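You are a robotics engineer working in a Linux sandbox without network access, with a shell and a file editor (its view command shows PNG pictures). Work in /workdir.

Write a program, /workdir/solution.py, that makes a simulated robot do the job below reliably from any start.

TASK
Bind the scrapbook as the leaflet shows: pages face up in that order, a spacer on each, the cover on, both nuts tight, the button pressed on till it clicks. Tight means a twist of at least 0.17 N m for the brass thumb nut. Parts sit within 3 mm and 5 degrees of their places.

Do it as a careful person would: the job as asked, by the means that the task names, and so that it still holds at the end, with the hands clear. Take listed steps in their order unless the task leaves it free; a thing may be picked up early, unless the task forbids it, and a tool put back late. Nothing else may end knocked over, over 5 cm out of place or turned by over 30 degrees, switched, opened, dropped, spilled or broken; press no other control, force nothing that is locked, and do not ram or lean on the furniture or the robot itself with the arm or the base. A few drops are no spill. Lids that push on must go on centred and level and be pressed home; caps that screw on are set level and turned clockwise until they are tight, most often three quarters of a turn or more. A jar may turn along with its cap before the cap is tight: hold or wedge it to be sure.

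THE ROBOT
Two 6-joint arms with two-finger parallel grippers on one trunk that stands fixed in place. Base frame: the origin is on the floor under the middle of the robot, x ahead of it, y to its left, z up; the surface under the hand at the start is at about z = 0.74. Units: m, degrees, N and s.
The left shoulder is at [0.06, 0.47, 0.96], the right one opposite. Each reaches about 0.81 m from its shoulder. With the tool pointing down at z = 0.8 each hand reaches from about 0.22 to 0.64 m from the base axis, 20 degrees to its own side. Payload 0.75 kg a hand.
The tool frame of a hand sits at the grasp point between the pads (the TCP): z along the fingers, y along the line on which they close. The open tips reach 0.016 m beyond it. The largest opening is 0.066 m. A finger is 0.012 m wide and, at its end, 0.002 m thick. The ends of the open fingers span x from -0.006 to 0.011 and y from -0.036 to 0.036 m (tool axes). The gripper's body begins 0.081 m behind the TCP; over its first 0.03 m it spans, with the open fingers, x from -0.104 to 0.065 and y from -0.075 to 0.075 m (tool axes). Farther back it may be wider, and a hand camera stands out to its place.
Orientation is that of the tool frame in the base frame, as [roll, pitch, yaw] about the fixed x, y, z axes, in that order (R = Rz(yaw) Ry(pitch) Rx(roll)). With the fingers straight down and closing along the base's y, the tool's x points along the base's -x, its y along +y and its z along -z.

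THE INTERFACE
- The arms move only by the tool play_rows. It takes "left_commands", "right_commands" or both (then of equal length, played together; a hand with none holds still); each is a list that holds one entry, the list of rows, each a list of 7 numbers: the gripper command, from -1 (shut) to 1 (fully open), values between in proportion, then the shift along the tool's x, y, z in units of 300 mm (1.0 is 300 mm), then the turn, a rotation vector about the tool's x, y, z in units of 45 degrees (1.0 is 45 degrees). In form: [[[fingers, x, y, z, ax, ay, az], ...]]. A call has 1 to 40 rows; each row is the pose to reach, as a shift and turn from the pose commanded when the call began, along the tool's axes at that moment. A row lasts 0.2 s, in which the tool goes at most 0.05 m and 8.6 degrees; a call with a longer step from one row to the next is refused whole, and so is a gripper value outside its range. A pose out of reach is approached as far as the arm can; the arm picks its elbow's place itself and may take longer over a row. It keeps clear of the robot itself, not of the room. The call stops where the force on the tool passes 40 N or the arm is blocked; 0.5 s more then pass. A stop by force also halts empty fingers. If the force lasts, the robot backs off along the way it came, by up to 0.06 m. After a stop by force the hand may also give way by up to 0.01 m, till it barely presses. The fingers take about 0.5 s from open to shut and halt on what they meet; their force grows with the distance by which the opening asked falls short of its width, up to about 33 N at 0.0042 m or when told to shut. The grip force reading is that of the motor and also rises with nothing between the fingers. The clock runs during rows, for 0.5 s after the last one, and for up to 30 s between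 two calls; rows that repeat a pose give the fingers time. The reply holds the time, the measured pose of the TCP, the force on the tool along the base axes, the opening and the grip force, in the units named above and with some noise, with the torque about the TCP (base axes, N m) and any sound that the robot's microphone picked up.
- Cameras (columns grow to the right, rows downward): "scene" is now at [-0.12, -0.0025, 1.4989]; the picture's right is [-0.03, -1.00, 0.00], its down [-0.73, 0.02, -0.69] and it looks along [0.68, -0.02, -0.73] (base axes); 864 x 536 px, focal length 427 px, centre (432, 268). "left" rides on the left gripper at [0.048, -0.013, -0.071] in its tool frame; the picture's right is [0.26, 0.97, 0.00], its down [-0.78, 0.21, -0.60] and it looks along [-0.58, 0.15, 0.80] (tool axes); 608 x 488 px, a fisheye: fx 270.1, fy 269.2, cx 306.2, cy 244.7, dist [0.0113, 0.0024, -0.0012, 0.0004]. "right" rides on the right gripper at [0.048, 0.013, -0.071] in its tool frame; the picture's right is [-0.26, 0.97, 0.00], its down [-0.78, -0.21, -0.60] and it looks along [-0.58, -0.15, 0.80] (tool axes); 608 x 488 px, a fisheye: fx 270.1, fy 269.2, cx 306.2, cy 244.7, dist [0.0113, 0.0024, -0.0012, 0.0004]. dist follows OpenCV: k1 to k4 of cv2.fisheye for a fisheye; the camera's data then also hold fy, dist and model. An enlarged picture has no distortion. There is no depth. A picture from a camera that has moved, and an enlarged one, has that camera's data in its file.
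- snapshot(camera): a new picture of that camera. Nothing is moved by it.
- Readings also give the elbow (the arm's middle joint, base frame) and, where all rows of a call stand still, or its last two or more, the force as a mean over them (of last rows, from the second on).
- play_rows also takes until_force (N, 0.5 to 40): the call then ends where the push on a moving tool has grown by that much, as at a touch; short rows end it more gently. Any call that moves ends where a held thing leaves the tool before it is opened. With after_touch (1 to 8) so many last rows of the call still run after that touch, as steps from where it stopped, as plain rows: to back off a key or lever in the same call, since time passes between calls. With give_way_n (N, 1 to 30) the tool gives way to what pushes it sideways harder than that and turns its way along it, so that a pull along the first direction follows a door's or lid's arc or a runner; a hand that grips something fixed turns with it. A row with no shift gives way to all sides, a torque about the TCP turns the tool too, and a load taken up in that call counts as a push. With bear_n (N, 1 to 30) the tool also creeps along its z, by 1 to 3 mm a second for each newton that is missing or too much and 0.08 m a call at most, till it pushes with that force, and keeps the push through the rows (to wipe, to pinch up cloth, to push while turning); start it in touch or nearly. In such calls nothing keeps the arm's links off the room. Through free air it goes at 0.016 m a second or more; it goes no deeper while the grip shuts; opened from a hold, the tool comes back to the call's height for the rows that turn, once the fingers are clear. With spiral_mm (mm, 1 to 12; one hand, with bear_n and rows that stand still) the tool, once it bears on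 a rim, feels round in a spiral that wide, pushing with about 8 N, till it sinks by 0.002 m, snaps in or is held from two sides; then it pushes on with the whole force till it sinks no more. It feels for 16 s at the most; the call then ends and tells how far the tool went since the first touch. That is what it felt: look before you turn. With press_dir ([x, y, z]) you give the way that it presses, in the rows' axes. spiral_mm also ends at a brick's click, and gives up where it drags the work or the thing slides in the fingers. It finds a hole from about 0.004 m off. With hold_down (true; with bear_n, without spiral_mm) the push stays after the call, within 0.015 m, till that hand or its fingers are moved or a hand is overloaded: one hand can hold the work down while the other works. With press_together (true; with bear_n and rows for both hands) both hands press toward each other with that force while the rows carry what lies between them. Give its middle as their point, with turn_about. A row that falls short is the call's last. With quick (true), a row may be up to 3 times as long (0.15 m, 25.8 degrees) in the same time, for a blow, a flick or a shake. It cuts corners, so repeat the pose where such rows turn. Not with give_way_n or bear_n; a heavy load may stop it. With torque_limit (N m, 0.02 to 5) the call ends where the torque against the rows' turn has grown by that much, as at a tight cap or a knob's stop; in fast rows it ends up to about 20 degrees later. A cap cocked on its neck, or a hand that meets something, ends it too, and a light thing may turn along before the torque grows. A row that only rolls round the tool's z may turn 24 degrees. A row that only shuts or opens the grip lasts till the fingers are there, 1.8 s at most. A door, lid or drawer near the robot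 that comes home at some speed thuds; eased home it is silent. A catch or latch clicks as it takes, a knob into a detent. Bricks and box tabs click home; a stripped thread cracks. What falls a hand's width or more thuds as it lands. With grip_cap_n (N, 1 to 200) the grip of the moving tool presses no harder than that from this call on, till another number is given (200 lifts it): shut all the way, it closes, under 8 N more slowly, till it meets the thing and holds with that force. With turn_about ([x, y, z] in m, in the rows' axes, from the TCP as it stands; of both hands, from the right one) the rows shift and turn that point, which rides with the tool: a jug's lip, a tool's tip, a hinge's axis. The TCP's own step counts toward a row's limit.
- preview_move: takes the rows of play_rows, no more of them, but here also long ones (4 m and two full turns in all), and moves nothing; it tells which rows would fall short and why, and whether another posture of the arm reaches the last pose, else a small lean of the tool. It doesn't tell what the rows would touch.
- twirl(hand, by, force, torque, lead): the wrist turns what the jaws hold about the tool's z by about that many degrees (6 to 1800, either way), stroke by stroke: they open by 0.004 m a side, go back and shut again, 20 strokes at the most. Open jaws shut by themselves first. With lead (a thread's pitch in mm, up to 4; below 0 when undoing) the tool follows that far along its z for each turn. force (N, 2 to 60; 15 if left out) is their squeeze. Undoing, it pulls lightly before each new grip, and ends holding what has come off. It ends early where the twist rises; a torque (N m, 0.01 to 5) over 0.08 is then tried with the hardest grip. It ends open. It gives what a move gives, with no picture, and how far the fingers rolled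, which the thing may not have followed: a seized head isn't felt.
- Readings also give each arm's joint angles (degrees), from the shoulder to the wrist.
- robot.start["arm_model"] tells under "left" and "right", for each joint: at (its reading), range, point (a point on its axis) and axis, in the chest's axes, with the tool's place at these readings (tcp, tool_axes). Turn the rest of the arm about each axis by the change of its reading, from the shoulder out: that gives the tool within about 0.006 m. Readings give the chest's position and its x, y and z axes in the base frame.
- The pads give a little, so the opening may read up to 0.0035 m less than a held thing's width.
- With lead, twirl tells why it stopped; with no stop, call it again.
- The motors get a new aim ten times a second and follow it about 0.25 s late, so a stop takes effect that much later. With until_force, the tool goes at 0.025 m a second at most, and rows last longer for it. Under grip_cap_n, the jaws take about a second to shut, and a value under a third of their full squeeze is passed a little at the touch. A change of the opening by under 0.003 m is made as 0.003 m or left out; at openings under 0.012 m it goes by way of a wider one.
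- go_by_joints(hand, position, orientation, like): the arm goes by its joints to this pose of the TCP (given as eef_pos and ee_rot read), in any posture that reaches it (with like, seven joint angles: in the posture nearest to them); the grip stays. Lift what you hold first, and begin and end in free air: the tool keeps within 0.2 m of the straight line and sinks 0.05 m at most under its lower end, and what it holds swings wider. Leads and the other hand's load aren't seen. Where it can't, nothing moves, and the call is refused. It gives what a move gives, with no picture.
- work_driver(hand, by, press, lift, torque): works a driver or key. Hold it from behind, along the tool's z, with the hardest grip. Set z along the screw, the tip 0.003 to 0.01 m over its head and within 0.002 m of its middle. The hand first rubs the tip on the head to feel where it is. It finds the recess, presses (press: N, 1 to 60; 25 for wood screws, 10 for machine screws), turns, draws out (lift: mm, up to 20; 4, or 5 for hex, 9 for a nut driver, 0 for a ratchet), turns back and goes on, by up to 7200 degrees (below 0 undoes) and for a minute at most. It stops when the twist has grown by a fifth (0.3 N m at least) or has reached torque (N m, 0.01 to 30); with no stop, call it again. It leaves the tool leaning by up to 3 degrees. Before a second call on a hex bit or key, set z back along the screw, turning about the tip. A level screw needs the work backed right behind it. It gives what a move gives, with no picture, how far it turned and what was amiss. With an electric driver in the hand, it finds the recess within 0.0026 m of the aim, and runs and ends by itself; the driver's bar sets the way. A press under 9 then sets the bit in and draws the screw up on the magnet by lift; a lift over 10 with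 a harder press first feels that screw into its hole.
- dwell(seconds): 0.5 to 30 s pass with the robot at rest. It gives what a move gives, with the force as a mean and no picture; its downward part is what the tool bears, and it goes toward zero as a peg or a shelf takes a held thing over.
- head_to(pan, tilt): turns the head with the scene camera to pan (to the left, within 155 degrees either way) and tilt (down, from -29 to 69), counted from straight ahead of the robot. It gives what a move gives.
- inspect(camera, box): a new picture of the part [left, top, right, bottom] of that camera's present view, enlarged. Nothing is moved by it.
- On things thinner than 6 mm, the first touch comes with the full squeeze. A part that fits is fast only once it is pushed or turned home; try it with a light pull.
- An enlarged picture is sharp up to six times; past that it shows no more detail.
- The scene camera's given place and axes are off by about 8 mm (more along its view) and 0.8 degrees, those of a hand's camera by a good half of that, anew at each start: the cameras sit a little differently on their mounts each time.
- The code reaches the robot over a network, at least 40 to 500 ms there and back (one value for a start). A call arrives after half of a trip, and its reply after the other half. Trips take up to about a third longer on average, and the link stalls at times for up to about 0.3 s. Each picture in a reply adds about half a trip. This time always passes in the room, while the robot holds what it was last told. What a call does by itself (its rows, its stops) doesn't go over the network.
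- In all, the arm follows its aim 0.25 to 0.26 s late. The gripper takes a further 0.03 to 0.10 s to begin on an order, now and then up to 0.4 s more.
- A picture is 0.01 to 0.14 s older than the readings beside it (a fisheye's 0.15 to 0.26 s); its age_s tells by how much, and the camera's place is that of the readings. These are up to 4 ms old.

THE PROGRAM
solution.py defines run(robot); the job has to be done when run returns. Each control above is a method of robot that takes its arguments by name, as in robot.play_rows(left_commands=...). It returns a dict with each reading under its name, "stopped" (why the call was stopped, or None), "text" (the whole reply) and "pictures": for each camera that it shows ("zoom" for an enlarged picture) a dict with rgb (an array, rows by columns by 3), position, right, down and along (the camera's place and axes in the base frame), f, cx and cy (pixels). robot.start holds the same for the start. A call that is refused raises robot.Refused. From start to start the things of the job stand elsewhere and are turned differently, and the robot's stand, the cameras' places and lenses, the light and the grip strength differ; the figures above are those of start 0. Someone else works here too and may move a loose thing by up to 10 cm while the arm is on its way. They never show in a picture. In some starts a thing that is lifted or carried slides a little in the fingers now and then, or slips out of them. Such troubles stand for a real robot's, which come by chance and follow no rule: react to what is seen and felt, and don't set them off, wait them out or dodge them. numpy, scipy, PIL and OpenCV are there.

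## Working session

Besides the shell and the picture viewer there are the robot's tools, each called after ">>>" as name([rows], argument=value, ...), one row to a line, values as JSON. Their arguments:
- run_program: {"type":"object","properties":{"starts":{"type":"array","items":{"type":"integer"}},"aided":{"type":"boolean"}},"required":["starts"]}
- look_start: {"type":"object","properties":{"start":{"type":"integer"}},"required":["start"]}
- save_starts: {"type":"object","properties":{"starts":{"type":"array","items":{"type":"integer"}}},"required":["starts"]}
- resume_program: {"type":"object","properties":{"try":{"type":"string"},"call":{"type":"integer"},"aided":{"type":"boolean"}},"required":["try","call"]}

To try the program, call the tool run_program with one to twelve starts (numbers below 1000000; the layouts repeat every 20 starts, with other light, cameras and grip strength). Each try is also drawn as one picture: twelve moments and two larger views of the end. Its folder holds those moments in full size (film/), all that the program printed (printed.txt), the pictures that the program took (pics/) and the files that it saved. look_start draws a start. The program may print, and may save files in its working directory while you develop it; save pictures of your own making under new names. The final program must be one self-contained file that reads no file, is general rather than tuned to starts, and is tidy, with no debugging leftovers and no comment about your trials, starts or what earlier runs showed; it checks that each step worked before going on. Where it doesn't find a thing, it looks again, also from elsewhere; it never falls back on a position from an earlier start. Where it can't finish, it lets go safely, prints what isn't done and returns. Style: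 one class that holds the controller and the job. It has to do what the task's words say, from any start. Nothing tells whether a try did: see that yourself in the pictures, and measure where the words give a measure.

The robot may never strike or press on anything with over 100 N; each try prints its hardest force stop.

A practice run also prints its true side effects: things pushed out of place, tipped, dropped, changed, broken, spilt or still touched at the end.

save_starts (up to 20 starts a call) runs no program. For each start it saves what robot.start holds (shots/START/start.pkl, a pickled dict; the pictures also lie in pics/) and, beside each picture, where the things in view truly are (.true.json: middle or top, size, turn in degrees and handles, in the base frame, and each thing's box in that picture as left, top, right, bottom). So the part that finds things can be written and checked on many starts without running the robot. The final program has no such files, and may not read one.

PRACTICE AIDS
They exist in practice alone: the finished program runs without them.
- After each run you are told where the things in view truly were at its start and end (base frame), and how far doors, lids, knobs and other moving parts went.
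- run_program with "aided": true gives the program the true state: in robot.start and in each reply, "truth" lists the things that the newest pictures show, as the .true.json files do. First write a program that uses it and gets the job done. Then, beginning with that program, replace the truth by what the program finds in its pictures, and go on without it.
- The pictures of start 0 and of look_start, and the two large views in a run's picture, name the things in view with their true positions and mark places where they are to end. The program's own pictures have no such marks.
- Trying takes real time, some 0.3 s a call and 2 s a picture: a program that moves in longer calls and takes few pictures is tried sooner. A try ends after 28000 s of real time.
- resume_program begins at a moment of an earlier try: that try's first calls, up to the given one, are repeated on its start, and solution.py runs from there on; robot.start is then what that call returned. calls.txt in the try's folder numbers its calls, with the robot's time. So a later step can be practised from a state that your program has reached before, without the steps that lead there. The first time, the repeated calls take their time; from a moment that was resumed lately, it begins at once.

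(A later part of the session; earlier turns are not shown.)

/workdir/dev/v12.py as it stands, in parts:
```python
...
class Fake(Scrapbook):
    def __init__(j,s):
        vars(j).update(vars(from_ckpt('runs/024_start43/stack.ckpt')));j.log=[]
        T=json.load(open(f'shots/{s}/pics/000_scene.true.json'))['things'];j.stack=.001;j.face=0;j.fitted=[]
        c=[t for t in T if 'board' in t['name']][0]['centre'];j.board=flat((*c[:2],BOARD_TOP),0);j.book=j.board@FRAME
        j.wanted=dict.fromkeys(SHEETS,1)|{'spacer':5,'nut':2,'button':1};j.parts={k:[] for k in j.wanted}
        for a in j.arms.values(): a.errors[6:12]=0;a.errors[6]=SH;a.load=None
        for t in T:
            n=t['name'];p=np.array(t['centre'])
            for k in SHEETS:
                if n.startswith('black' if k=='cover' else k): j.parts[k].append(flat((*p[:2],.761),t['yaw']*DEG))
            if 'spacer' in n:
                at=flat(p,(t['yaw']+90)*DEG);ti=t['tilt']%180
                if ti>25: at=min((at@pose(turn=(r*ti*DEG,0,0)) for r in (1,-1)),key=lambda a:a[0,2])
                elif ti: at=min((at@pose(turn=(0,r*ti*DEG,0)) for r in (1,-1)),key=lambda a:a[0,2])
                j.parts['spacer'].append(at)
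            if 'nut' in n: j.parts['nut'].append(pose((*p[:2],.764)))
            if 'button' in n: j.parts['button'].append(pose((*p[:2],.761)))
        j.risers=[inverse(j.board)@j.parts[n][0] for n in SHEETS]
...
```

```bash
cd /workdir; sed -i 's/j.stack=.001;j.face=0;j.fitted=\[\]$/j.stack=.001;j.face=0;j.fitted=[];j.caution=0/' dev/v12.py; (python3 dev/v12.py 0 1 2 3 4 5 6 7 8 9 > /tmp/a.txt 2>&1 &  python3 dev/v12.py 10 11 12 13 14 15 16 17 18 19 > /tmp/b.txt 2>&1; wait); cat /tmp/a.txt /tmp/b.txt | cut -c1-200
```

```text
0 r:sp0 x+30 topple SURVEY r:sp0 x-30 y+120 GR1 SP0 RE1 SP0 BL2 SP1 l:bu0 r:ye2 YE1 SP3 PI2 r:sp0 SP0 r:co0 CO1 NU0 NU0 BU0 | 8s
1 r:sp0 l:sp2 x-45 y+170 GR1 SP0 RE1 SP0 BL2 SP3 r:ye2 YE1 r:sp0 SP0 PI3 r:sp0 SP0 r:co0 CO1 NU0 NU0 BU1 | 6s
2 x-45 y+170 GR1 SP0 RE1 SP3 BL2 r:sp0 SP0 r:ye2 YE1 r:sp0 SP0 PI3 r:sp1 SP0 r:co0 CO1 NU0 NU0 BU0 | 4s
3 r:sp0 r:sp1 x-45 y+120 GR1 SP0 RE1 SP1 BL2 SP3 r:ye2 YE2 r:sp0 SP0 PI3 r:sp0 SP0 r:co0 CO2 NU0 NU0 BU0 | 7s
4 r:sp0 x-45 y+170 GR1 SP0 RE1 SP0 BL2 SP0 r:ye2 YE1 SP7 PI3 r:sp0 SP0 r:co0 CO1 NU0 NU0 BU0 | 3s
5 r:sp0 l:sp1 x+30 l:sp0 x-30 y+120 GR1 SP0 RE1 SP0 BL2 SP0 r:ye2 YE2 SP0 PI2 r:sp0 SP0 r:co0 CO1 NU0 NU0 BU0 | 24s
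6 l:sp2 y+120 GR1 SP2 RE1 SP0 BL2 r:sp0 SP0 r:ye2 YE1 r:sp0 SP0 PI2 r:sp0 SP0 r:co0 CO1 NU0 NU0 BU0 | 6s
7 r:sp0 x-45 y+170 GR1 SP0 RE1 SP1 BL2 SP1 r:ye2 YE1 r:sp0 SP0 PI3 r:sp0 SP0 r:co0 CO1 NU0 NU0 BU0 | 4s
8 r:sp0 y+120 GR1 SP0 RE1 SP1 BL2 SP3 r:ye2 YE1 r:sp0 SP0 PI2 r:sp0 SP0 r:co0 CO1 NU0 NU0 BU0 | 4s
9 x-45 y+220 GR1 SP0 RE1 SP3 BL2 r:sp0 SP0 r:ye2 YE1 r:sp0 SP0 PI3 r:sp0 SP0 r:co0 CO1 NU0 NU0 BU0 | 4s
10 r:sp0 x-45 y+170 GR1 SP0 RE1 SP3 BL2 r:sp0 SP0 r:ye2 YE1 r:sp0 SP0 PI3 r:sp0 SP0 r:co0 CO1 NU0 NU1 BU0 | 4s
11 r:sp0 y+120 GR1 SP0 RE1 SP1 BL2 SP3 r:ye2 YE1 r:sp0 SP0 PI2 r:sp0 SP0 r:co0 CO1 NU0 NU0 BU0 | 4s
12 y+120 GR1 SP1 RE1 SP1 BL2 SP3 r:ye2 YE1 r:sp0 SP0 PI2 r:sp0 SP0 r:co0 CO1 NU0 NU0 BU0 | 3s
13 r:sp0 r:sp0 x-45 y+170 GR1 SP0 RE1 SP0 BL2 SP6 r:ye2 YE2 r:sp0 SP0 PI3 r:sp0 SP0 r:co0 CO1 NU0 NU0 BU0 | 5s
14 r:sp0 x-45 y+170 GR1 SP0 RE1 SP0 BL2 SP5 r:ye2 YE1 r:sp0 SP0 PI3 r:sp0 SP0 r:co0 CO2 NU0 NU0 BU0 | 4s
15 x+30 r:sp0 x-30 y+120 GR1 SP0 RE1 SP1 BL2 SP3 r:ye2 YE2 SP4 PI2 r:sp0 SP0 r:co0 CO1 NU0 NU0 BU0 | 4s
16 r:sp0 x-45 y+170 GR1 SP0 RE1 SP1 BL2 SP5 r:ye2 l:ye1 YE1 r:sp0 SP0 PI3 r:sp0 SP0 r:co0 CO1 NU0 NU0 BU0 | 5s
17 l:sp1 x-45 y+120 GR1 SP0 RE1 SP0 BL2 SP3 r:ye2 YE1 r:sp0 SP0 PI3 r:sp0 SP0 r:co0 CO1 NU0 NU0 BU0 | 6s
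18 l:sp0 y+120 GR1 SP0 RE1 SP3 BL2 r:sp0 SP0 r:ye2 YE1 r:sp0 SP0 PI2 r:sp0 SP0 r:co0 CO1 NU0 NU0 BU0 | 8s
19 y+120 GR1 SP0 RE1 SP3 BL2 r:sp0 SP0 r:ye2 YE1 r:sp0 SP0 PI2 r:sp0 SP0 r:co0 CO1 NU0 NU0 BU0 | 4s
```

```bash
cd /workdir; cat src/00_geom.py src/10_edges.py src/17_leaflet.py src/20_calib.py
```

```text
"""Binds the scrapbook: stacks pages and spacers on the posts, adds the cover, the nuts and the button."""
from itertools import permutations, product
from types import SimpleNamespace as Record

import cv2
import numpy as np
from scipy.optimize import least_squares
from scipy.spatial.transform import Rotation

HANDS = ('left', 'right')
JOINTS = [0, 1, 3, 4, 5, 6]
MM = 0.001
DEG = np.pi / 180
ROW = np.array([0.3] * 3 + [45 * DEG] * 3)

Unfinished = RuntimeError


# ---------------------------------------------------------------- poses

def pose(position=(0, 0, 0), turn=(0, 0, 0)):
    """4 x 4 pose from a position and a rotation vector or matrix."""
    out = np.eye(4)
    turn = np.asarray(turn, float)
    out[:3, :3] = turn if turn.ndim == 2 else cv2.Rodrigues(turn)[0]
    out[:3, 3] = position
    return out


def step(twist):
    return pose(twist[:3], twist[3:])


def twist_of(frame):
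    skew = np.array([frame[2, 1] - frame[1, 2], frame[0, 2] - frame[2, 0], frame[1, 0] - frame[0, 1]]) / 2
    sine, cosine = np.linalg.norm(skew), (np.trace(frame[:3, :3]) - 1) / 2
    if cosine < 0:
        return np.r_[frame[:3, 3], Rotation.from_matrix(frame[:3, :3]).as_rotvec()]
    return np.r_[frame[:3, 3], skew * (np.arctan2(sine, cosine) / sine if sine > 1e-12 else 1)]


def inverse(frame):
    return pose(-frame[:3, :3].T @ frame[:3, 3], frame[:3, :3].T)


def carry(frame, points):
    return np.asarray(points) @ frame[:3, :3].T + frame[:3, 3]


def shifted(frame, x=0.0, y=0.0, z=0.0):
    """The frame moved along the base axes."""
    return pose((x, y, z)) @ frame


def flat(position, yaw):
    return pose(position, (0, 0, yaw))


def yaw_of(frame):
    return np.arctan2(frame[1, 0] - frame[0, 1], frame[0, 0] + frame[1, 1])


def tilt_of(frame):
    return np.arccos(np.clip(frame[2, 2], -1, 1))


def wrapped(angle, period=2 * np.pi):
    return (angle + period / 2) % period - period / 2


def squared_up(axes):
    u, _, v = np.linalg.svd(np.array(axes, float))
    return u @ v


def hand_down(position, yaw=0.0, lean=0.0):
    """Tool pose with the fingers down, leaning so that they point towards the yaw."""
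    return flat(position, yaw) @ pose(turn=(0, np.pi - lean, 0))


def between(start, end, part):
    change = twist_of(inverse(start) @ end)
    return start @ step(change * part)


# ---------------------------------------------------------------- kinematics

def chain(arm, q):
    """Tool pose and Jacobian of the arm model at the joint angles q."""
    frame, axes, points = np.eye(4), [], []
    for axis, point, angle in zip(arm.axes, arm.points, q - arm.home):
        axes.append(frame[:3, :3] @ axis)
        points.append(carry(frame, point))
        turn = cv2.Rodrigues(axis * angle)[0]
        frame = frame @ pose(point - turn @ point, turn)
    tool = frame @ arm.tool
    axes = np.array(axes)
    return tool, np.vstack([np.cross(axes, tool[:3, 3] - np.array(points)).T, axes.T])


def solve(arm, goal, q):
    """Joint angles near q at which the arm model has the goal pose."""
    q = np.array(q)
    for _ in range(40):
        tool, jacobian = chain(arm, q)
        miss = np.r_[goal[:3, 3] - tool[:3, 3], twist_of(pose(turn=goal[:3, :3] @ tool[:3, :3].T))[3:]]
        if np.abs(miss).max() < 1e-5:
            break
        change = np.linalg.solve(jacobian.T @ jacobian + 1e-5 * np.eye(6), jacobian.T @ miss)
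        q += change * min(1, 0.3 / np.abs(change).max())
    return q


def true_tool(arm, q, errors=None):
    """Where the tool truly is at the readings q. The errors: joint offsets, base, camera mount."""
    errors = arm.errors if errors is None else errors
    return arm.base @ step(errors[6:12]) @ inverse(arm.base) @ chain(arm, q + errors[:6])[0]


def true_camera(arm, q, errors=None):
    errors = arm.errors if errors is None else errors
    return true_tool(arm, q, errors) @ arm.mount @ step(errors[12:18])


def readings_for(arm, goal, q):
    """The readings near q at which the tool truly has the goal pose."""
    nominal = arm.base @ inverse(step(arm.errors[6:12])) @ inverse(arm.base) @ goal
    return solve(arm, nominal, q + arm.errors[:6]) - arm.errors[:6]


def posture_for(arm, goal):
    """The readings, elbow up, at which the tool truly has the goal pose."""
    outward = goal[:2, 3] - arm.base[:2, 3]
    heading = np.arctan2(outward[1], outward[0]) - arm.heading
    q = arm.home + np.r_[heading * arm.axes[0, 2], 0, 0, 0, 0, 0]
    q[5] += yaw_of(inverse(chain(arm, q)[0]) @ goal) * np.sign(arm.axes[5] @ arm.tool[:3, 2])
    return wrapped(readings_for(arm, goal, q))


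def camera_pose(picture):
    return pose(picture['position'], squared_up([picture['right'], picture['down'], picture['along']]).T)


def read_pose(reply, hand):
    return pose(reply[hand + '_eef_pos'], Rotation.from_euler('xyz', reply[hand + '_ee_rot'], degrees=True).as_matrix())


def new_arm(start, hand):
    model, chest = start['arm_model'][hand], pose(start['chest position'], squared_up(start['chest axes']).T)
    axes = np.array(model['axis'])[JOINTS] @ chest[:3, :3].T
    points = carry(chest, np.array(model['point'])[JOINTS])
    tool = chest @ pose(model['tcp'], squared_up(model['tool_axes']).T)
    home = np.radians(model['at'])[JOINTS]
    return Record(hand=hand, side=1 if hand == 'left' else -1, axes=axes / np.linalg.norm(axes, axis=1)[:, None],
                  heading=np.arctan2(*(tool[:3, 3] - points[1])[1::-1]), points=points, tool=tool, home=home, base=pose(points[1]), q=home.copy(), lag=np.zeros(6),
                  limits=np.radians(model['range'])[JOINTS], errors=np.zeros(18), sightings=[], opening=OPEN, load=None,
                  covariance=np.diag(ERROR_SPREAD ** 2),
                  mount=inverse(tool) @ camera_pose(start['pictures'][hand]))


# ---------------------------------------------------------------- pictures

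def new_view(picture, frame, rgb=None):
    """A picture with its lens and its camera's pose. `clear` marks the pixels that show the work."""
    rgb = picture['rgb'] if rgb is None else rgb
    smooth = cv2.GaussianBlur(rgb.astype(np.float32), (0, 0), 0.6)
    clear = np.zeros(rgb.shape[:2], np.uint8)
    clear[3:-3, 3:-3] = 1
    return Record(frame=frame, rgb=smooth, colour=smooth @ CONTRAST, clear=clear, dist=picture.get('dist'),
                  focal=np.array([picture['f'], picture.get('fy', picture['f'])]),
                  centre=np.array([picture['cx'], picture['cy']]) - 0.5)


def project(view, points):
    local = carry(inverse(view.frame), points)
    if view.dist is None:
        return local[:, :2] / np.maximum(local[:, 2:], 1e-3) * view.focal + view.centre
    radius = np.hypot(local[:, 0], local[:, 1]) + 1e-9
    angle = np.arctan2(radius, local[:, 2])
    bent = angle * np.polyval([*view.dist[::-1], 1], angle ** 2)
    return local[:, :2] * (bent / radius)[:, None] * view.focal + view.centre


def sample(image, pixels, mode=cv2.INTER_LINEAR):
    pixels = np.asarray(pixels, np.float32)
    return cv2.remap(image, pixels[..., 0], pixels[..., 1], mode)


def shown(view, points):
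    """Which of the points lie in a clear part of the picture."""
    return sample(view.clear, project(view, points)[:, None], cv2.INTER_NEAREST)[:, 0] > 0


def hide(view, corners):
    """Marks what lies behind the convex body with these corners as not clear."""
    if view.dist is not None:
        parts = np.linspace(0, 1, 9)[:, None, None]
        corners = (corners * parts + np.roll(corners, 1, axis=0) * (1 - parts)).reshape(-1, 3)
    cv2.fillConvexPoly(view.clear, cv2.convexHull(np.rint(project(view, corners)).astype(np.int32)), 0)


def hide_fingers(view, tool, gap):
    """Marks the fingers, whatever is dark right beside them and the lens's dark corners as not clear."""
    for side in (-1, 1):
        slices = np.array([[(x, side * (gap / 2 + y), TIP - height)
                            for x, y in [(back, 0), (front, 0), (front, thick), (back, thick)]]
                           for height, back, front, thick in FINGER])
        for lower, upper in zip(slices, slices[1:]):
            for part in np.linspace(0, 0.75, 4):
                hide(view, carry(tool, np.vstack([lower * (1 - k) + upper * k for k in (part, part + 0.25)])))
    beside = cv2.erode(view.clear, disc(14)) == 0
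    beside[:20] = False
    view.clear[beside & (view.rgb.max(axis=2) < 60)] = 0
    rows, columns = np.indices(view.clear.shape)
    view.clear[np.hypot(columns - view.centre[0], rows - view.centre[1]) > 299] = 0
    view.clear = cv2.erode(view.clear, disc(2))


def disc(radius):
    return cv2.getStructuringElement(cv2.MORPH_ELLIPSE, (2 * radius + 1, 2 * radius + 1))


def tinted(rgb, tint):
    """Where the colours have the tint: hue, hue tolerance, saturation range and brightness range."""
    hue, spread, saturation, brightness = tint
    h, s, v = np.moveaxis(cv2.cvtColor(rgb, cv2.COLOR_RGB2HSV), -1, 0)
    return ((np.abs(wrapped(h - hue, 360)) <= spread) & (s >= saturation[0]) & (s <= saturation[1])
            & (v >= brightness[0]) & (v <= brightness[1]))


# ---------------------------------------------------------------- edge models
# A model has a row for each point on an edge: the point, the edge's direction, the normals of the
# two faces that meet there and, for the outline of a round side, its offset from the axis.

def edge(start, end, face, other, spacing, bulge=0.0):
    start, end = np.array(start, float), np.array(end, float)
    length = np.linalg.norm(end - start)
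    count = max(1, round(length / spacing))
    return np.array([[*(start + (end - start) * (k + 0.5) / count), *(end - start) / length, *face, *other, bulge]
                     for k in range(count)])


def prism(corners, bottom, top, spacing, foot=True):
    """The edges of an upright prism whose corners run anticlockwise."""
    edges = []
    for a, b in zip(corners, np.roll(corners, -1, axis=0)):
        side = np.r_[b[1] - a[1], a[0] - b[0], 0] / np.linalg.norm(np.subtract(b, a))
        edges.append(edge((*a, top), (*b, top), side, (0, 0, 1), spacing))
        if foot:
            edges.append(edge((*a, bottom), (*b, bottom), side, (0, 0, -1), 2 * spacing))
    return np.vstack(edges)


def oblong(length, width, x=0.0, y=0.0):
    return np.array([(1, 1), (-1, 1), (-1, -1), (1, -1)]) * (length / 2, width / 2) + (x, y)


def circle(radius, count, x=0.0, y=0.0):
    angles = np.arange(count) * 2 * np.pi / count
    return radius * np.c_[np.cos(angles), np.sin(angles)] + (x, y)


def rim(radius, centre, count=16, up=1, outer=False):
    """A round edge in a level face: of a hole or, if outer, of a round side."""
    return np.array([[*(np.r_[x, y, 0] * radius + centre), -y, x, 0, 0, 0, up, *((x, y, 0) if outer else (0, 0, up)), 0]
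                     for x, y in circle(1, count)])


def rod(radius, x, y, bottom, top, spacing):
    return np.vstack([edge((x, y, bottom), (x, y, top), (0, 0, 0), (0, 0, 0), spacing, side * radius)
                      for side in (-1, 1)])


def placed(model, frame):
    turned = (model[:, :12].reshape(-1, 4, 3) @ frame[:3, :3].T).reshape(-1, 12)
    turned[:, :3] += frame[:3, 3]
    return np.c_[turned, model[:, 12]]


def visible_edges(view, model, at):
    """Points (in the model's frame) of the edges in sight, and the normals to them in the picture."""
    sight = carry(inverse(at), view.frame[:3, 3]) - model[:, :3]
    sight /= np.linalg.norm(sight, axis=1)[:, None]
    across = np.cross(model[:, 3:6], sight)
    slant = np.linalg.norm(across, axis=1)
    points = model[:, :3] + across * (model[:, 12] / (slant + 1e-9))[:, None]
    facing = (np.einsum('nfk,nk->nf', model[:, 6:12].reshape(-1, 2, 3), sight) > 0.02).any(axis=1)
    seen = (facing | (model[:, 12] != 0)) & (slant > 0.1) & shown(view, carry(at, points))
    points = points[seen]
    along = project(view, carry(at, points + 1e-4 * model[seen, 3:6])) - project(view, carry(at, points))
    along /= np.linalg.norm(along, axis=1)[:, None]
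    return points, np.c_[along[:, 1], -along[:, 0]]


def edges_near(view, pixels, normals, reach):
    """Offsets along the normals and strengths of the strongest edges within reach of each pixel."""
    offsets = np.arange(-reach - 1, reach + 1.1, 0.5 if reach < 8 else 1.0)
    lines = pixels[:, None] + offsets[:, None] * normals[:, None]
    along = np.c_[-normals[:, 1], normals[:, 0]][:, None]
    change = sum(sample(view.colour, lines + k * along + 0.6 * normals[:, None])
                 - sample(view.colour, lines + k * along - 0.6 * normals[:, None]) for k in (-1.3, 0, 1.3))
    slope = np.linalg.norm(change, axis=2) / 3.6 * sample(view.clear, lines, cv2.INTER_NEAREST)
    before, here, after = slope[:, :-2], slope[:, 1:-1], slope[:, 2:]
    peaks = np.where((here > before) & (here >= after) & (before > 0) & (after > 0), here, 0)
    exact = offsets[1:-1] + (offsets[1] - offsets[0]) * (after - before) / (2 * (2 * here - before - after) + 1e-6)
    best = np.argsort(-peaks, axis=1)[:, :3 + reach // 5]
    strength = np.take_along_axis(peaks, best, axis=1)
    return np.take_along_axis(exact, best, axis=1), strength ** 2 / (strength ** 2 + FAINT ** 2)


def fit(view, model, guess, spread, tries=40):
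    """The pose near the guess at which the model's edges lie on edges of the picture.

    The spread is the guess's uncertainty: six deviations in the model's frame or a matrix of such twists.
    The result has the pose, the share of the edges that were found, their number and the information on the pose.
    """
    basis = np.diag(spread) if np.ndim(spread) == 1 else np.asarray(spread)
    state = np.zeros(basis.shape[1])
    for stage in range(3):
        at = guess @ step(basis @ state)
        points, normals = visible_edges(view, model, at)
        if len(points) < 12:
            return Record(at=guess, share=0.0, count=0, information=np.zeros((6, 6)))
        pixels = project(view, carry(at, points))
        slopes = np.array([((project(view, carry(at @ step(1e-4 * unit), points)) - pixels) * normals).sum(axis=1)
                           for unit in np.eye(6)]).T / 1e-4
        jacobian = slopes @ basis
        wide = np.percentile(np.linalg.norm(jacobian, axis=1), 80)
        reach = int(np.clip(2.5 * wide, 4, 60)) if stage == 0 else 4
        offsets, strengths = edges_near(view, pixels, normals, reach)
        offsets += (jacobian @ state)[:, None]
        states = np.random.default_rng(0).normal(size=(tries if stage == 0 else 1, len(state)))
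        states[0] = state
        weight = min(0.5, 60 / len(points))
        for blur in np.r_[np.geomspace(max(reach / 6, 1.0), 0.6, 9), 0.6, 0.6]:
            misses = offsets - (states @ jacobian.T)[..., None]
            pulls = strengths * np.exp(-0.5 * np.minimum((misses / blur) ** 2, 50))
            found = pulls.sum(axis=2)
            trust = weight / blur ** 2 / (found + 0.15)
            curvature = (jacobian.T * (trust * found)[:, None]) @ jacobian + np.eye(len(state))
            pull = (trust * (pulls * misses).sum(axis=2)) @ jacobian - states
            states += np.linalg.solve(curvature, pull[..., None])[..., 0]
        best = np.argmax(weight * np.log(found + 0.15).sum(axis=1) - 0.5 * (states ** 2).sum(axis=1))
        state = states[best]
    hits = ((np.abs(misses[best]) < 1.0) & (strengths > 0.3)).any(axis=1)
    return Record(at=guess @ step(basis @ state), share=hits.mean(), count=int(hits.sum()),
                  information=(slopes.T * (trust * found)[best]) @ slopes)


def order_in(rgb, focal):
    """The pages in the order of the leaflet's steps, or None where the picture does not show it.

    Each page is drawn once in full colour. Pink is too like the paled red to be sought: it has the step that is left.
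    """
    shades = rgb / (rgb.max(axis=2, keepdims=True) + 8)
    spots = {}
    for name, ink in INKS.items():
        likeness = np.exp(-((shades - ink) ** 2).sum(axis=2) / 0.15 ** 2).astype(np.float32)
        blobs = cv2.GaussianBlur(likeness, (0, 0), 0.01 * focal) - cv2.GaussianBlur(likeness, (0, 0), 0.03 * focal)
        spots[name] = np.array(cv2.minMaxLoc(blobs)[3]) / focal

    def misfit(order):
        return np.linalg.norm(np.std([spots[name] - STEPS[order.index(name)] for name in spots], axis=0))
    best = min(permutations(PAGES), key=misfit)
    return best if misfit(best) < 0.028 else None


# ---------------------------------------------------------------- calibration of an arm and its camera

ERROR_SPREAD = np.r_[np.full(6, 2.0 * DEG), np.full(3, 0.012), np.full(3, 1.0 * DEG), np.full(3, 0.003),
                     np.full(3, 0.6 * DEG)]
MARK_SPREAD = spread_of(0.7, 0.2, 0.1, 0.2)
UNMODELLED = spread_of(0.3, 0.3, 0.1, 0.1)


def root_of(matrix):
    values, vectors = np.linalg.eigh(matrix)
    return vectors * np.sqrt(np.maximum(values, 0))


def doubt(arm, q, at):
    """Twists by which a thing at that pose may seem off in the arm's picture, as far as the arm is calibrated."""
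    camera = true_camera(arm, q)
    slopes = np.array([twist_of(inverse(at) @ camera @ inverse(true_camera(arm, q, arm.errors + 1e-5 * unit)) @ at)
                       for unit in np.eye(len(arm.errors))]).T / 1e-5
    return root_of(slopes @ arm.covariance @ slopes.T + np.diag(spread_of(1.5, 1.5, 0.3, 0.3) ** 2))


def plain(view):
    """The view without fine patterns and weak edges, for a wide search."""
    rgb = cv2.medianBlur(view.rgb.astype(np.uint8), 11).astype(np.float32)
    return Record(**{**vars(view), 'colour': 0.35 * cv2.GaussianBlur(rgb, (0, 0), 1.0) @ CONTRAST})


def sightings_in(view, arm, marks):
    """How the marks (kind and pose of things at rest) lie before the hand's camera."""
    middle = view.frame @ pose((0, 0, 0.15))
    model = np.vstack([placed(MODELS[kind][MODELS[kind][:, 11] > 0], inverse(middle) @ at) for kind, at in marks])
    whole = fit(plain(view), model, middle, doubt(arm, arm.q, middle), tries=300)
    sightings = []
    for index, (kind, at) in enumerate(marks):
        found = fit(view, MODELS[kind], whole.at @ inverse(middle) @ at, spread_of(1.5, 1.5, 1, 1), tries=10)
        if kind != 'board' and found.share > 0.7 and found.count > 50:
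            covariance = np.linalg.inv(found.information + np.eye(6)) + np.diag(UNMODELLED ** 2)
            sightings.append(Record(q=arm.q.copy(), mark=index, seen=inverse(view.frame) @ found.at,
                                    weight=root_of(np.linalg.inv(covariance)).T))
    return sightings


def calibrate(arm, marks):
    """Fits the arm's errors to its sightings; gives the typical miss that is left, in deviations."""
    used = sorted({sighting.mark for sighting in arm.sightings})
    count = len(ERROR_SPREAD)

    def misses(state):
        places = {index: marks[index][1] @ step(MARK_SPREAD * shift)
                  for index, shift in zip(used, state[count:].reshape(-1, 6))}
        cameras = {tuple(s.q): s.q for s in arm.sightings}
        cameras = {key: true_camera(arm, q, state[:count] * ERROR_SPREAD) for key, q in cameras.items()}
        rows = np.array([s.weight @ twist_of(inverse(cameras[tuple(s.q)] @ s.seen) @ places[s.mark])
                         for s in arm.sightings])
        rows /= (1 + (rows ** 2).sum(axis=1, keepdims=True) / 30) ** 0.25
        return np.r_[rows.ravel(), state]

    result = least_squares(misses, np.r_[arm.errors / ERROR_SPREAD, np.zeros(6 * len(used))], method='lm', ftol=1e-4)
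    arm.errors = result.x[:count] * ERROR_SPREAD
    arm.covariance = np.linalg.inv(result.jac.T @ result.jac)[:count, :count] * np.outer(ERROR_SPREAD, ERROR_SPREAD)
    return np.sqrt(np.mean(result.fun[:6 * len(arm.sightings)] ** 2))
```

```bash
cd /workdir; cat src/15_find.py
```

```text
def sheet_model():
    holes = [rim(0.0038, (SPINE, y, 0)) for y in (-HOLE_OFFSET, HOLE_OFFSET)]
    return np.vstack([prism(oblong(*SHEET[:2]), -SHEET[2], 0, 0.004), *holes])


def spacer_model():
    body = prism(oblong(*SPACER[:2]), -SPACER[2] / 2, SPACER[2] / 2, 0.003, foot=False)
    return np.vstack([body, placed(body, pose(turn=(np.pi, 0, 0))), SPACER_HOLES])


def round_model(radius, height, face, chamfer):
    """A round part with a flat face of that radius on top."""
    return np.vstack([rim(face, (0, 0, 0), 32), rim(radius, (0, 0, -height), 24, up=-1, outer=True),
                      rod(radius, 0, 0, -height, -chamfer, 0.003)])


def board_model():
    """The board's outline, in which the short ends count as much as the long sides."""
    outline = prism(oblong(*BOARD[:2]), -BOARD[2], 0, 0.004)
    return outline[(np.abs(outline[:, 3]) > 0.5) | (np.arange(len(outline)) % 3 == 0)]


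def posts_model(bare_from):
    """The posts above that height, in the back cover's frame."""
    return np.vstack([rod(0.003, SPINE, y, bare_from, POST_TOP - 0.003, 0.0015) for y in (-HOLE_OFFSET, HOLE_OFFSET)])


SPACER_HOLES = np.vstack([rim(0.00375, (x, 0, up * SPACER[2] / 2), up=up)
                          for x in (-HOLE_OFFSET, HOLE_OFFSET) for up in (-1, 1)])
COLLAR = np.vstack([rim(radius, (0, 0, -NUT[1]), up=-1) for radius in (0.0033, 0.0065)])
MODELS = dict.fromkeys(PAGES, sheet_model()) | {
    'cover': np.vstack([sheet_model(), prism(oblong(*LABEL), 0, RELIEF, 0.003)]), 'spacer': spacer_model(),
    'nut': np.vstack([round_model(0.0117, KNURL, 0.0111, 0.001), rim(0.0033, (0, 0, 0)), COLLAR]),
    'button': np.vstack([round_model(0.013, BUTTON[1], 0.0118, 0.0012), rim(0.013, (0, 0, -0.0012), 32, outer=True),
                         rim(0.0033, (0, 0, -BUTTON[1]), up=-1)]),
    'stud': round_model(0.003, STUD[2], 0.002, 0.002), 'board': board_model()}


# ---------------------------------------------------------------- finding things in the scene picture

AREA = ((0.15, 0.78), (-0.66, 0.70))
PLAN_HEIGHT = 0.76


def spread_of(level, height, tilt, yaw):
    return np.array([level * MM, level * MM, height * MM, tilt * DEG, tilt * DEG, yaw * DEG])


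def with_depth(spread, view, at, depth):
    """The spread as twists, with a doubt about the distance from that view's camera added."""
    sight = carry(inverse(at), view.frame[:3, 3])
    return np.c_[np.diag(spread), np.r_[sight / np.linalg.norm(sight) * depth * MM, 0, 0, 0]]


def plan_points(height):
    """The points of the work area at that height, one to the millimetre, with rows along x."""
    x, y = np.meshgrid(np.arange(*AREA[0], MM), np.arange(*AREA[1], MM), indexing='ij')
    return np.dstack([x, y, np.full(x.shape, height)])


def plan_of(view, height):
    """The work area at that height as seen from above."""
    points = plan_points(height)
    return sample(view.rgb, project(view, points.reshape(-1, 3)).reshape(*points.shape[:2], 2))


def patches(mask, least, most, close=0, trim=0):
    """Outline, middle, yaw of the long side and elongation of each patch of a plan's mask with an area (mm2) in that range."""
    mask = cv2.morphologyEx(mask.astype(np.uint8), cv2.MORPH_CLOSE, disc(close))
    outlines = cv2.findContours(mask, cv2.RETR_LIST, cv2.CHAIN_APPROX_SIMPLE)[0]
    mask[:] = 0
    for outline in outlines:
        if least / 2 - 8 < -cv2.contourArea(outline, oriented=True) + 1 < 2 * most:
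            cv2.drawContours(mask, [outline], 0, 1, -1)
    mask = cv2.morphologyEx(mask, cv2.MORPH_OPEN, disc(trim))
    found = []
    for contour in cv2.findContours(mask, cv2.RETR_EXTERNAL, cv2.CHAIN_APPROX_NONE)[0]:
        (row, column), sides, angle = cv2.minAreaRect(contour[:, 0, ::-1].copy())
        if least <= cv2.contourArea(contour) + cv2.arcLength(contour, True) / 2 <= most:
            origin = np.array(AREA)[:, 0]
            found.append(Record(outline=origin + contour[:, 0, ::-1] * MM, middle=origin + np.array([row, column]) * MM,
                                yaw=(angle + 90 * (sides[1] > sides[0])) * DEG,
                                sides=np.sort(sides)[::-1] * MM, elongation=(max(sides) + 1) / (min(sides) + 1)))
    return found


def tinted_patches(plan, name, least, most, close, trim):
    """The patches of that tint under the several limits that other light may call for, each once."""
    hue, spread, saturation, brightness = TINTS[name]
    found = []
    for ease in (1.0, 0.82, 1.15, 0.65):
        tint = hue, spread, (saturation[0] * ease, saturation[1]), (brightness[0], brightness[1] * ease ** 2)
        for patch in patches(tinted(plan, tint if name == 'cover' else (*tint[:3], brightness)), least, most, close, trim):
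            if all(np.linalg.norm(patch.middle - other.middle) > 0.003 for other in found):
                found.append(patch)
    return found


def best_fit(view, model, guesses, spread, tries=40):
    fits = [fit(view, model, guess, spread, tries) for guess in guesses]
    return max(fits, key=lambda found: found.share, default=Record(share=0.0))


def distinct(fits, least, apart=0.015):
    """The poses of the fits with at least that share; of those at one place only the best."""
    kept = []
    for found in sorted(fits, key=lambda found: -found.share):
        if found.share > least and all(np.linalg.norm(found.at[:3, 3] - at[:3, 3]) > apart for at in kept):
            kept.append(found.at)
    return kept


def find_board(view):
    """The board, sought as an oblong with much wood inside its outline and little just outside."""
    cell, middle = 0.004, np.array([55, 120])
    plan = cv2.resize(plan_of(view, BOARD_TOP), None, fx=MM / cell, fy=MM / cell, interpolation=cv2.INTER_AREA)
    hue, spread, saturation, brightness = TINTS['board']
    guesses = []
    for ease in (1.0, 1.3, 0.7):
        wood = tinted(plan, (hue, spread, (saturation[0] * ease, saturation[1]), brightness)).astype(np.float32)
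        matches = []
        for yaw in np.arange(-12, 12.1, 1) * DEG:
            template = np.zeros(2 * middle + 1, np.float32)
            for margin, weight in ((0.05, -2), (0, 1)):
                corners = oblong(BOARD[0] + margin, BOARD[1] + margin) @ flat((0, 0, 0), yaw)[:2, :2].T / cell + middle
                cv2.fillConvexPoly(template, np.rint(16 * corners[:, ::-1]).astype(np.int32), weight, shift=4)
            score = cv2.matchTemplate(wood, template, cv2.TM_CCORR)
            place = (np.unravel_index(score.argmax(), score.shape) + middle + 0.4) * cell + np.array(AREA)[:, 0]
            matches.append((score.max(), flat((*place, BOARD_TOP), yaw)))
        guesses.append(max(matches, key=lambda match: match[0])[1])
    found = best_fit(view, MODELS['board'], guesses, spread_of(12, 12, 0.8, 1.2), 100)
    lifted = [found.at @ pose((0, y, z)) for y in (-0.004, 0, 0.004) for z in (-0.007, 0, 0.007)]
    found = best_fit(view, MODELS['board'], lifted, spread_of(4, 5, 0.5, 0.3))
    return found.at if found.share > 0.6 else None


def colours_at(view, points):
    return sample(view.rgb, project(view, points)[:, None])[:, 0]


def grid(length, width, x=0.0, count=12):
    return np.array([(x + u * length, v * width, 0) for u in np.linspace(-0.5, 0.5, count)
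                     for v in np.linspace(-0.5, 0.5, count)])


def wood_gain(view, board):
    """The gains that even out exposure and colour cast, going by the board's bare wood."""
    bare = carry(board, np.vstack([grid(0.02, 0.8, -0.005), grid(0.12, 0.16, -0.08)]))
    return WOOD / np.maximum(np.median(colours_at(view, bare[shown(view, bare) | (shown(view, bare).sum() < 10)]), axis=0), 1)


def balanced(view, board, cast):
    return Record(**vars(view) | {'rgb': np.minimum(view.rgb * wood_gain(view, board) * cast, 255).astype(np.float32)})


def shade(rgb):
    """A colour's hue and saturation, with a little of its brightness."""
    brightness = np.max(rgb, axis=-1, keepdims=True) + 1e-3
    return np.concatenate([rgb / brightness, 0.5 * np.log(brightness)], axis=-1)


def sheet_named(colour):
    """The sheet whose paper is nearest to that colour."""
    return min(SHEETS, key=lambda name: np.linalg.norm(shade(colour) - shade(PAPER[name])))


def paper_of(view, at):
    return np.median(colours_at(view, carry(at, grid(0.105, 0.09, 0.012))), axis=0)


def has_colour(view, kind, at):
    """Whether what lies there has the colour of that kind of part, and not that of another or of the pale back cover."""
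    if kind not in SHEETS:
        return kind in ROUND or tint_share(view, carry(at, grid(0.036, 0.012) + (0, 0, SPACER[2] / 2)), kind) > 0.5
    colour = paper_of(view, at)
    return sheet_named(colour) == kind and (kind == 'cover' or colour.min() < 0.69 * colour.max() or colour[0] > 1.3 * colour[1])


def moved_to_height(view, points, height):
    """The points at that height on the lines of sight through the given ones."""
    eye = view.frame[:3, 3]
    return eye + (points - eye) * (height - eye[2]) / (points[..., 2:] - eye[2])


def framing(view, name, at):
    """The share of a sheet's outline along which the colour of its paper ends."""
    outline = prism(oblong(*SHEET[:2]), 0, 0, 0.004, foot=False)
    darker = np.where(outline[:, :1] < HINGE, HINGE_SHADE if name in PAGES else 1, 1)
    colours = [colours_at(view, carry(at, outline[:, :3] + margin * outline[:, 6:9])) / darker for margin in (-0.002, 0.0045)]
    inner, outer = np.linalg.norm(shade(np.array(colours)) - shade(np.median(colours[0], axis=0)), axis=2)
    return np.mean(np.clip((outer - inner) / 0.1, 0, 1) * np.clip(1.5 - inner / 0.2, 0, 1))


def poses_covering(view, patch):
    """Poses, raised and tilted in several ways, in which a sheet would be seen to have the patch's outline."""
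    corners, outline = np.c_[oblong(*SHEET[:2]), np.zeros(4)], patch.outline[::len(patch.outline) // 50]
    middle = moved_to_height(view, np.r_[patch.middle, PLAN_HEIGHT], BOARD_TOP + POST_TOP / 2)
    spread, results = spread_of(15, 15, 6, 20), []

    def misses(state, start):
        seen = moved_to_height(view, carry(start @ step(spread * state), corners), PLAN_HEIGHT)[:, :2]
        sides = np.roll(seen, -1, axis=0) - seen
        normals = sides[:, ::-1] * (1, -1) / np.linalg.norm(sides, axis=1)[:, None]
        return np.r_[np.arctan(((outline[:, None] - seen) * normals).sum(axis=2).max(axis=1) / 0.004), state]
    for yaw in (patch.yaw, patch.yaw + np.pi / 2):
        for tilt in np.vstack([(0, 0), circle(20, 6), circle(42, 10)]) * DEG:
            start = pose(middle, (*tilt, 0)) @ flat((0, 0, 0), yaw)
            result = least_squares(misses, np.zeros(6), method='lm', ftol=1e-3, args=(start,))
            results.append((result.cost, start @ step(spread * result.x)))
    poses = []
    for _, at in sorted(results, key=lambda result: result[0]):
        if all(min(at[:3, 2] @ other[:3, 2], abs(at[:3, 0] @ other[:3, 0])) < 0.98 for other in poses):
            poses.append(at)
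    return poses[:8]


def fit_sheet(view, name, patch, surfaces):
    """A sheet on that patch. It lies flat on risers or on the stack unless another pose fits clearly better."""
    def best(guesses, spread, tries):
        fits = [fit(view, MODELS[name], at, spread(at), tries) for guess in guesses for at in (guess, guess @ flat((0, 0, 0), np.pi))]
        for found in fits:
            eye = carry(inverse(found.at), view.frame[:3, 3])
            possible = (tilt_of(found.at) < 65 * DEG and eye[2] > 0.15 * np.linalg.norm(eye)
                        and corners_of((found.at, SHEET))[:, 2].min() > TABLE_TOP - 0.01)
            found.share = possible * (found.share + framing(view, name, found.at)) / 2
        return max(fits, key=lambda found: found.share)

    def snugly(at):
        return spread_of(4, 2, 1.5, 3)

    def loosely(at):
        return with_depth(spread_of(2, 2, 6, 3), view, at, 15)
    middle, raised = np.r_[patch.middle, PLAN_HEIGHT], RISER + SHEET[2]
    middle = moved_to_height(view, middle, ground_at(view, middle, raised, surfaces) + raised)
    level = best([flat(middle, patch.yaw)], snugly, 40)
    if level.share > 0.9:
        return level
    cornered = [flat(middle, patch.yaw) @ pose((*shift, 0)) for shift in oblong(*(SHEET[:2] - patch.sides))]
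    level = max(level, best(cornered, snugly, 40), key=lambda found: found.share)
    free = best([level.at, *poses_covering(view, patch)], loosely, 100)
    free = max(free, best([free.at], loosely, 100), key=lambda found: found.share)
    free.share -= 0.06
    return max(level, free, key=lambda found: found.share)


def find_sheets(view, plan, surfaces):
    """The sheets by name. What is nearer than the board is left out, as the cover would merge with the dark table's edge."""
    near = carry(inverse(surfaces[0][0]), plan_points(PLAN_HEIGHT))[..., :1] < -BOARD[0] / 2
    plan = np.where(near, np.float32(255), plan)
    fits = [fit_sheet(view, name, patch, surfaces) for name in SHEETS for patch in tinted_patches(plan, name, 4000, 24000, 3, 6)]
    poses = distinct(fits, 0.55, apart=0.04)
    return {name: [at for at in poses if has_colour(view, name, at)] for name in SHEETS}


def holes_in(plan):
    """Middles of the small round spots of a plan that are much darker than what lies round them."""
    bright = cv2.GaussianBlur(plan.max(axis=2), (0, 0), 0.8)
    around = cv2.morphologyEx(bright, cv2.MORPH_CLOSE, disc(7))
    found = []
    for darkness in (0.3, 0.45, 0.6):
        for patch in patches(bright < darkness * around, 8, 110):
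            if patch.elongation < 2.2 and all(np.linalg.norm(patch.middle - other) > 0.004 for other in found):
                found.append(patch.middle)
    return found


def tint_share(view, points, name):
    return tinted(colours_at(view, points)[None], TINTS[name]).mean()


def over(frame, size, point, margin=0.0):
    """Whether the point lies over or under the oblong of that size, widened by the margin."""
    return (np.abs(carry(inverse(frame), point)[..., :2]) < np.array(size[:2]) / 2 + margin).all(axis=-1)


def ground_at(view, point, height, surfaces):
    """The height of the top surface (a pose and a size) on which a thing that high may lie if it is seen at the point."""
    return max((frame[2, 3] for frame, size in surfaces if over(frame, size, moved_to_height(view, point, frame[2, 3] + height))),
               default=TABLE_TOP)


def spacer_between(view, holes, height, rise, roll):
    """The spacer whose holes are seen there, if they are about that high, one by rise above the other; else None."""
    one, other = (moved_to_height(view, hole, height + up * rise / 2) for hole, up in zip(holes, (1, -1)))
    span = one - other
    face = flat((one + other) / 2, np.arctan2(span[1], span[0])) @ pose(turn=(0, -rise / 0.06, 0)) @ pose(turn=(roll, 0, 0))
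    if abs(np.linalg.norm(span) - 2 * HOLE_OFFSET) > 0.005 or face[:3, 2] @ (view.frame[:3, 3] - face[:3, 3]) < 0.2:
        return None
    return face @ pose((0, 0, -SPACER[2] / 2))


def find_spacers(view, holes, surfaces):
    """The spacers, found by their pairs of holes: flat, tipped over the board's edge, rolled or on edge."""
    fits = []
    for pair in [(one, other) for index, one in enumerate(holes) for other in holes[:index]]:
        strip = pair[0] + np.linspace(0.15, 0.85, 15)[:, None] * (pair[1] - pair[0])
        if abs(np.linalg.norm(pair[0] - pair[1]) - 2 * HOLE_OFFSET) > 0.016 or tint_share(view, strip, 'spacer') < 0.7:
            continue
        ways = [(ground_at(view, strip[7], SPACER[2], surfaces) + SPACER[2], 0, 0, spread_of(1.5, 0.3, 1, 2))]
        ways += [(BOARD_TOP + 0.006, rise, 0, spread_of(2, 2, 4, 2)) for rise in (-0.01, 0.01)]
        ways += [(BOARD_TOP + 0.002, 0, roll * DEG, spread_of(2, 2, 8, 2)) for roll in (0, 35, -35, 90, -90)]
        found = Record(share=0.0)
        for height, rise, roll, spread in ways:
            guess = spacer_between(view, pair, height, rise, roll)
            if guess is not None and found.share < 0.9:
                other = fit(view, MODELS['spacer'], guess, spread)
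                found = other if other.share > found.share + 0.04 else found
        if found.share > 0 and fit(view, SPACER_HOLES, found.at, spread_of(0.3, 0.3, 0.1, 0.1)).share > 0.5:
            middle, corners = found.at[:3, 3], corners_of((found.at, SPACER))
            sunk = max(0, BOARD_TOP - corners[:, 2].min()) * over(*surfaces[0], corners).all()
            found.at = shifted(found.at, *moved_to_height(view, middle, middle[2] + sunk * (sunk > 0.002)) - middle)
            fits.append(found)
    return distinct(fits, 0.6)


def lying(kind, axis, tilt):
    """The pose of a round part that touches level ground when tilted about that axis."""
    diameter, height = NUT if kind == 'nut' else BUTTON
    return pose((0, 0, diameter / 2 * abs(np.sin(tilt)) + height * max(0, np.cos(tilt))), np.multiply(axis, tilt))


def find_round(view, plan, holes, kind, surfaces):
    """The nuts or the button: upright or else upside down, on the side or slanting."""
    fits = []
    for patch in tinted_patches(plan, kind, 250, 1200, 1, 4):
        middle = np.r_[patch.middle, PLAN_HEIGHT]
        ground, found = ground_at(view, middle, 0.006, surfaces), Record(share=0.0)
        holed = any(np.linalg.norm(middle - hole) < 0.01 for hole in holes)
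        ways = [(0, 0)] * (holed == (kind == 'nut')) + [(180, 0)] * holed
        ways += [(tilt, yaw) for tilt in (90, 30, 150) for yaw in range(0, 360, 30 if tilt == 90 else 60)]
        for tilt, yaw in ways:
            if patch.elongation < 1.9 and (found.share < 0.8 or tilt == 180):
                guess = flat((0, 0, ground), yaw * DEG) @ lying(kind, (1, 0, 0), tilt * DEG)
                centre = carry(guess, (0, 0, -0.006))
                guess = shifted(guess, *(moved_to_height(view, middle, centre[2]) - centre))
                other = fit(view, MODELS[kind], guess, spread_of(2, 2, 10, 0) if tilt % 180 else spread_of(3, 0.5, 1, 0))
                if tilt == 180 and kind == 'nut':
                    other.share *= 1.2 * fit(view, COLLAR, other.at, spread_of(0.2, 0.2, 0.1, 0)).share
                if tilt % 180:
                    other.share = other.share * tint_share(view, carry(other.at, grid(0.012, 0.012) - (0, 0, 0.005)), kind) ** 0.5 - 0.15
                found = other if other.share > found.share else found
        fits.append(found)
    return distinct(fits, 0.55)


def find_parts(view, surfaces, tips):
    """For each kind of part, the poses of those that are to be seen.

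    Small ones may lie on the surfaces or on a sheet, and a spacer on the posts' tips as well.
    """
    plan = plan_of(view, PLAN_HEIGHT)
    parts = find_sheets(view, plan, surfaces)
    sheets = [at for name in SHEETS for at in parts[name]]
    surfaces = surfaces + [(at, SHEET) for at in sheets if tilt_of(at) < 5 * DEG]
    punched = [moved_to_height(view, carry(at, (SPINE, y, 0)), PLAN_HEIGHT) for at in sheets for y in (-HOLE_OFFSET, HOLE_OFFSET)]
    holes = [np.r_[hole, PLAN_HEIGHT] for hole in holes_in(plan)]
    holes = [hole for hole in holes if all(np.linalg.norm(hole - other) > 0.005 for other in punched)]
    parts |= {kind: find_round(view, plan, holes, kind, surfaces) for kind in ROUND}
    holes = [hole for hole in holes if not any(over(at, (NUT[0], NUT[0]), hole) for at in parts['nut'])]
    return parts | {'spacer': find_spacers(view, holes, surfaces + [tips])}
```

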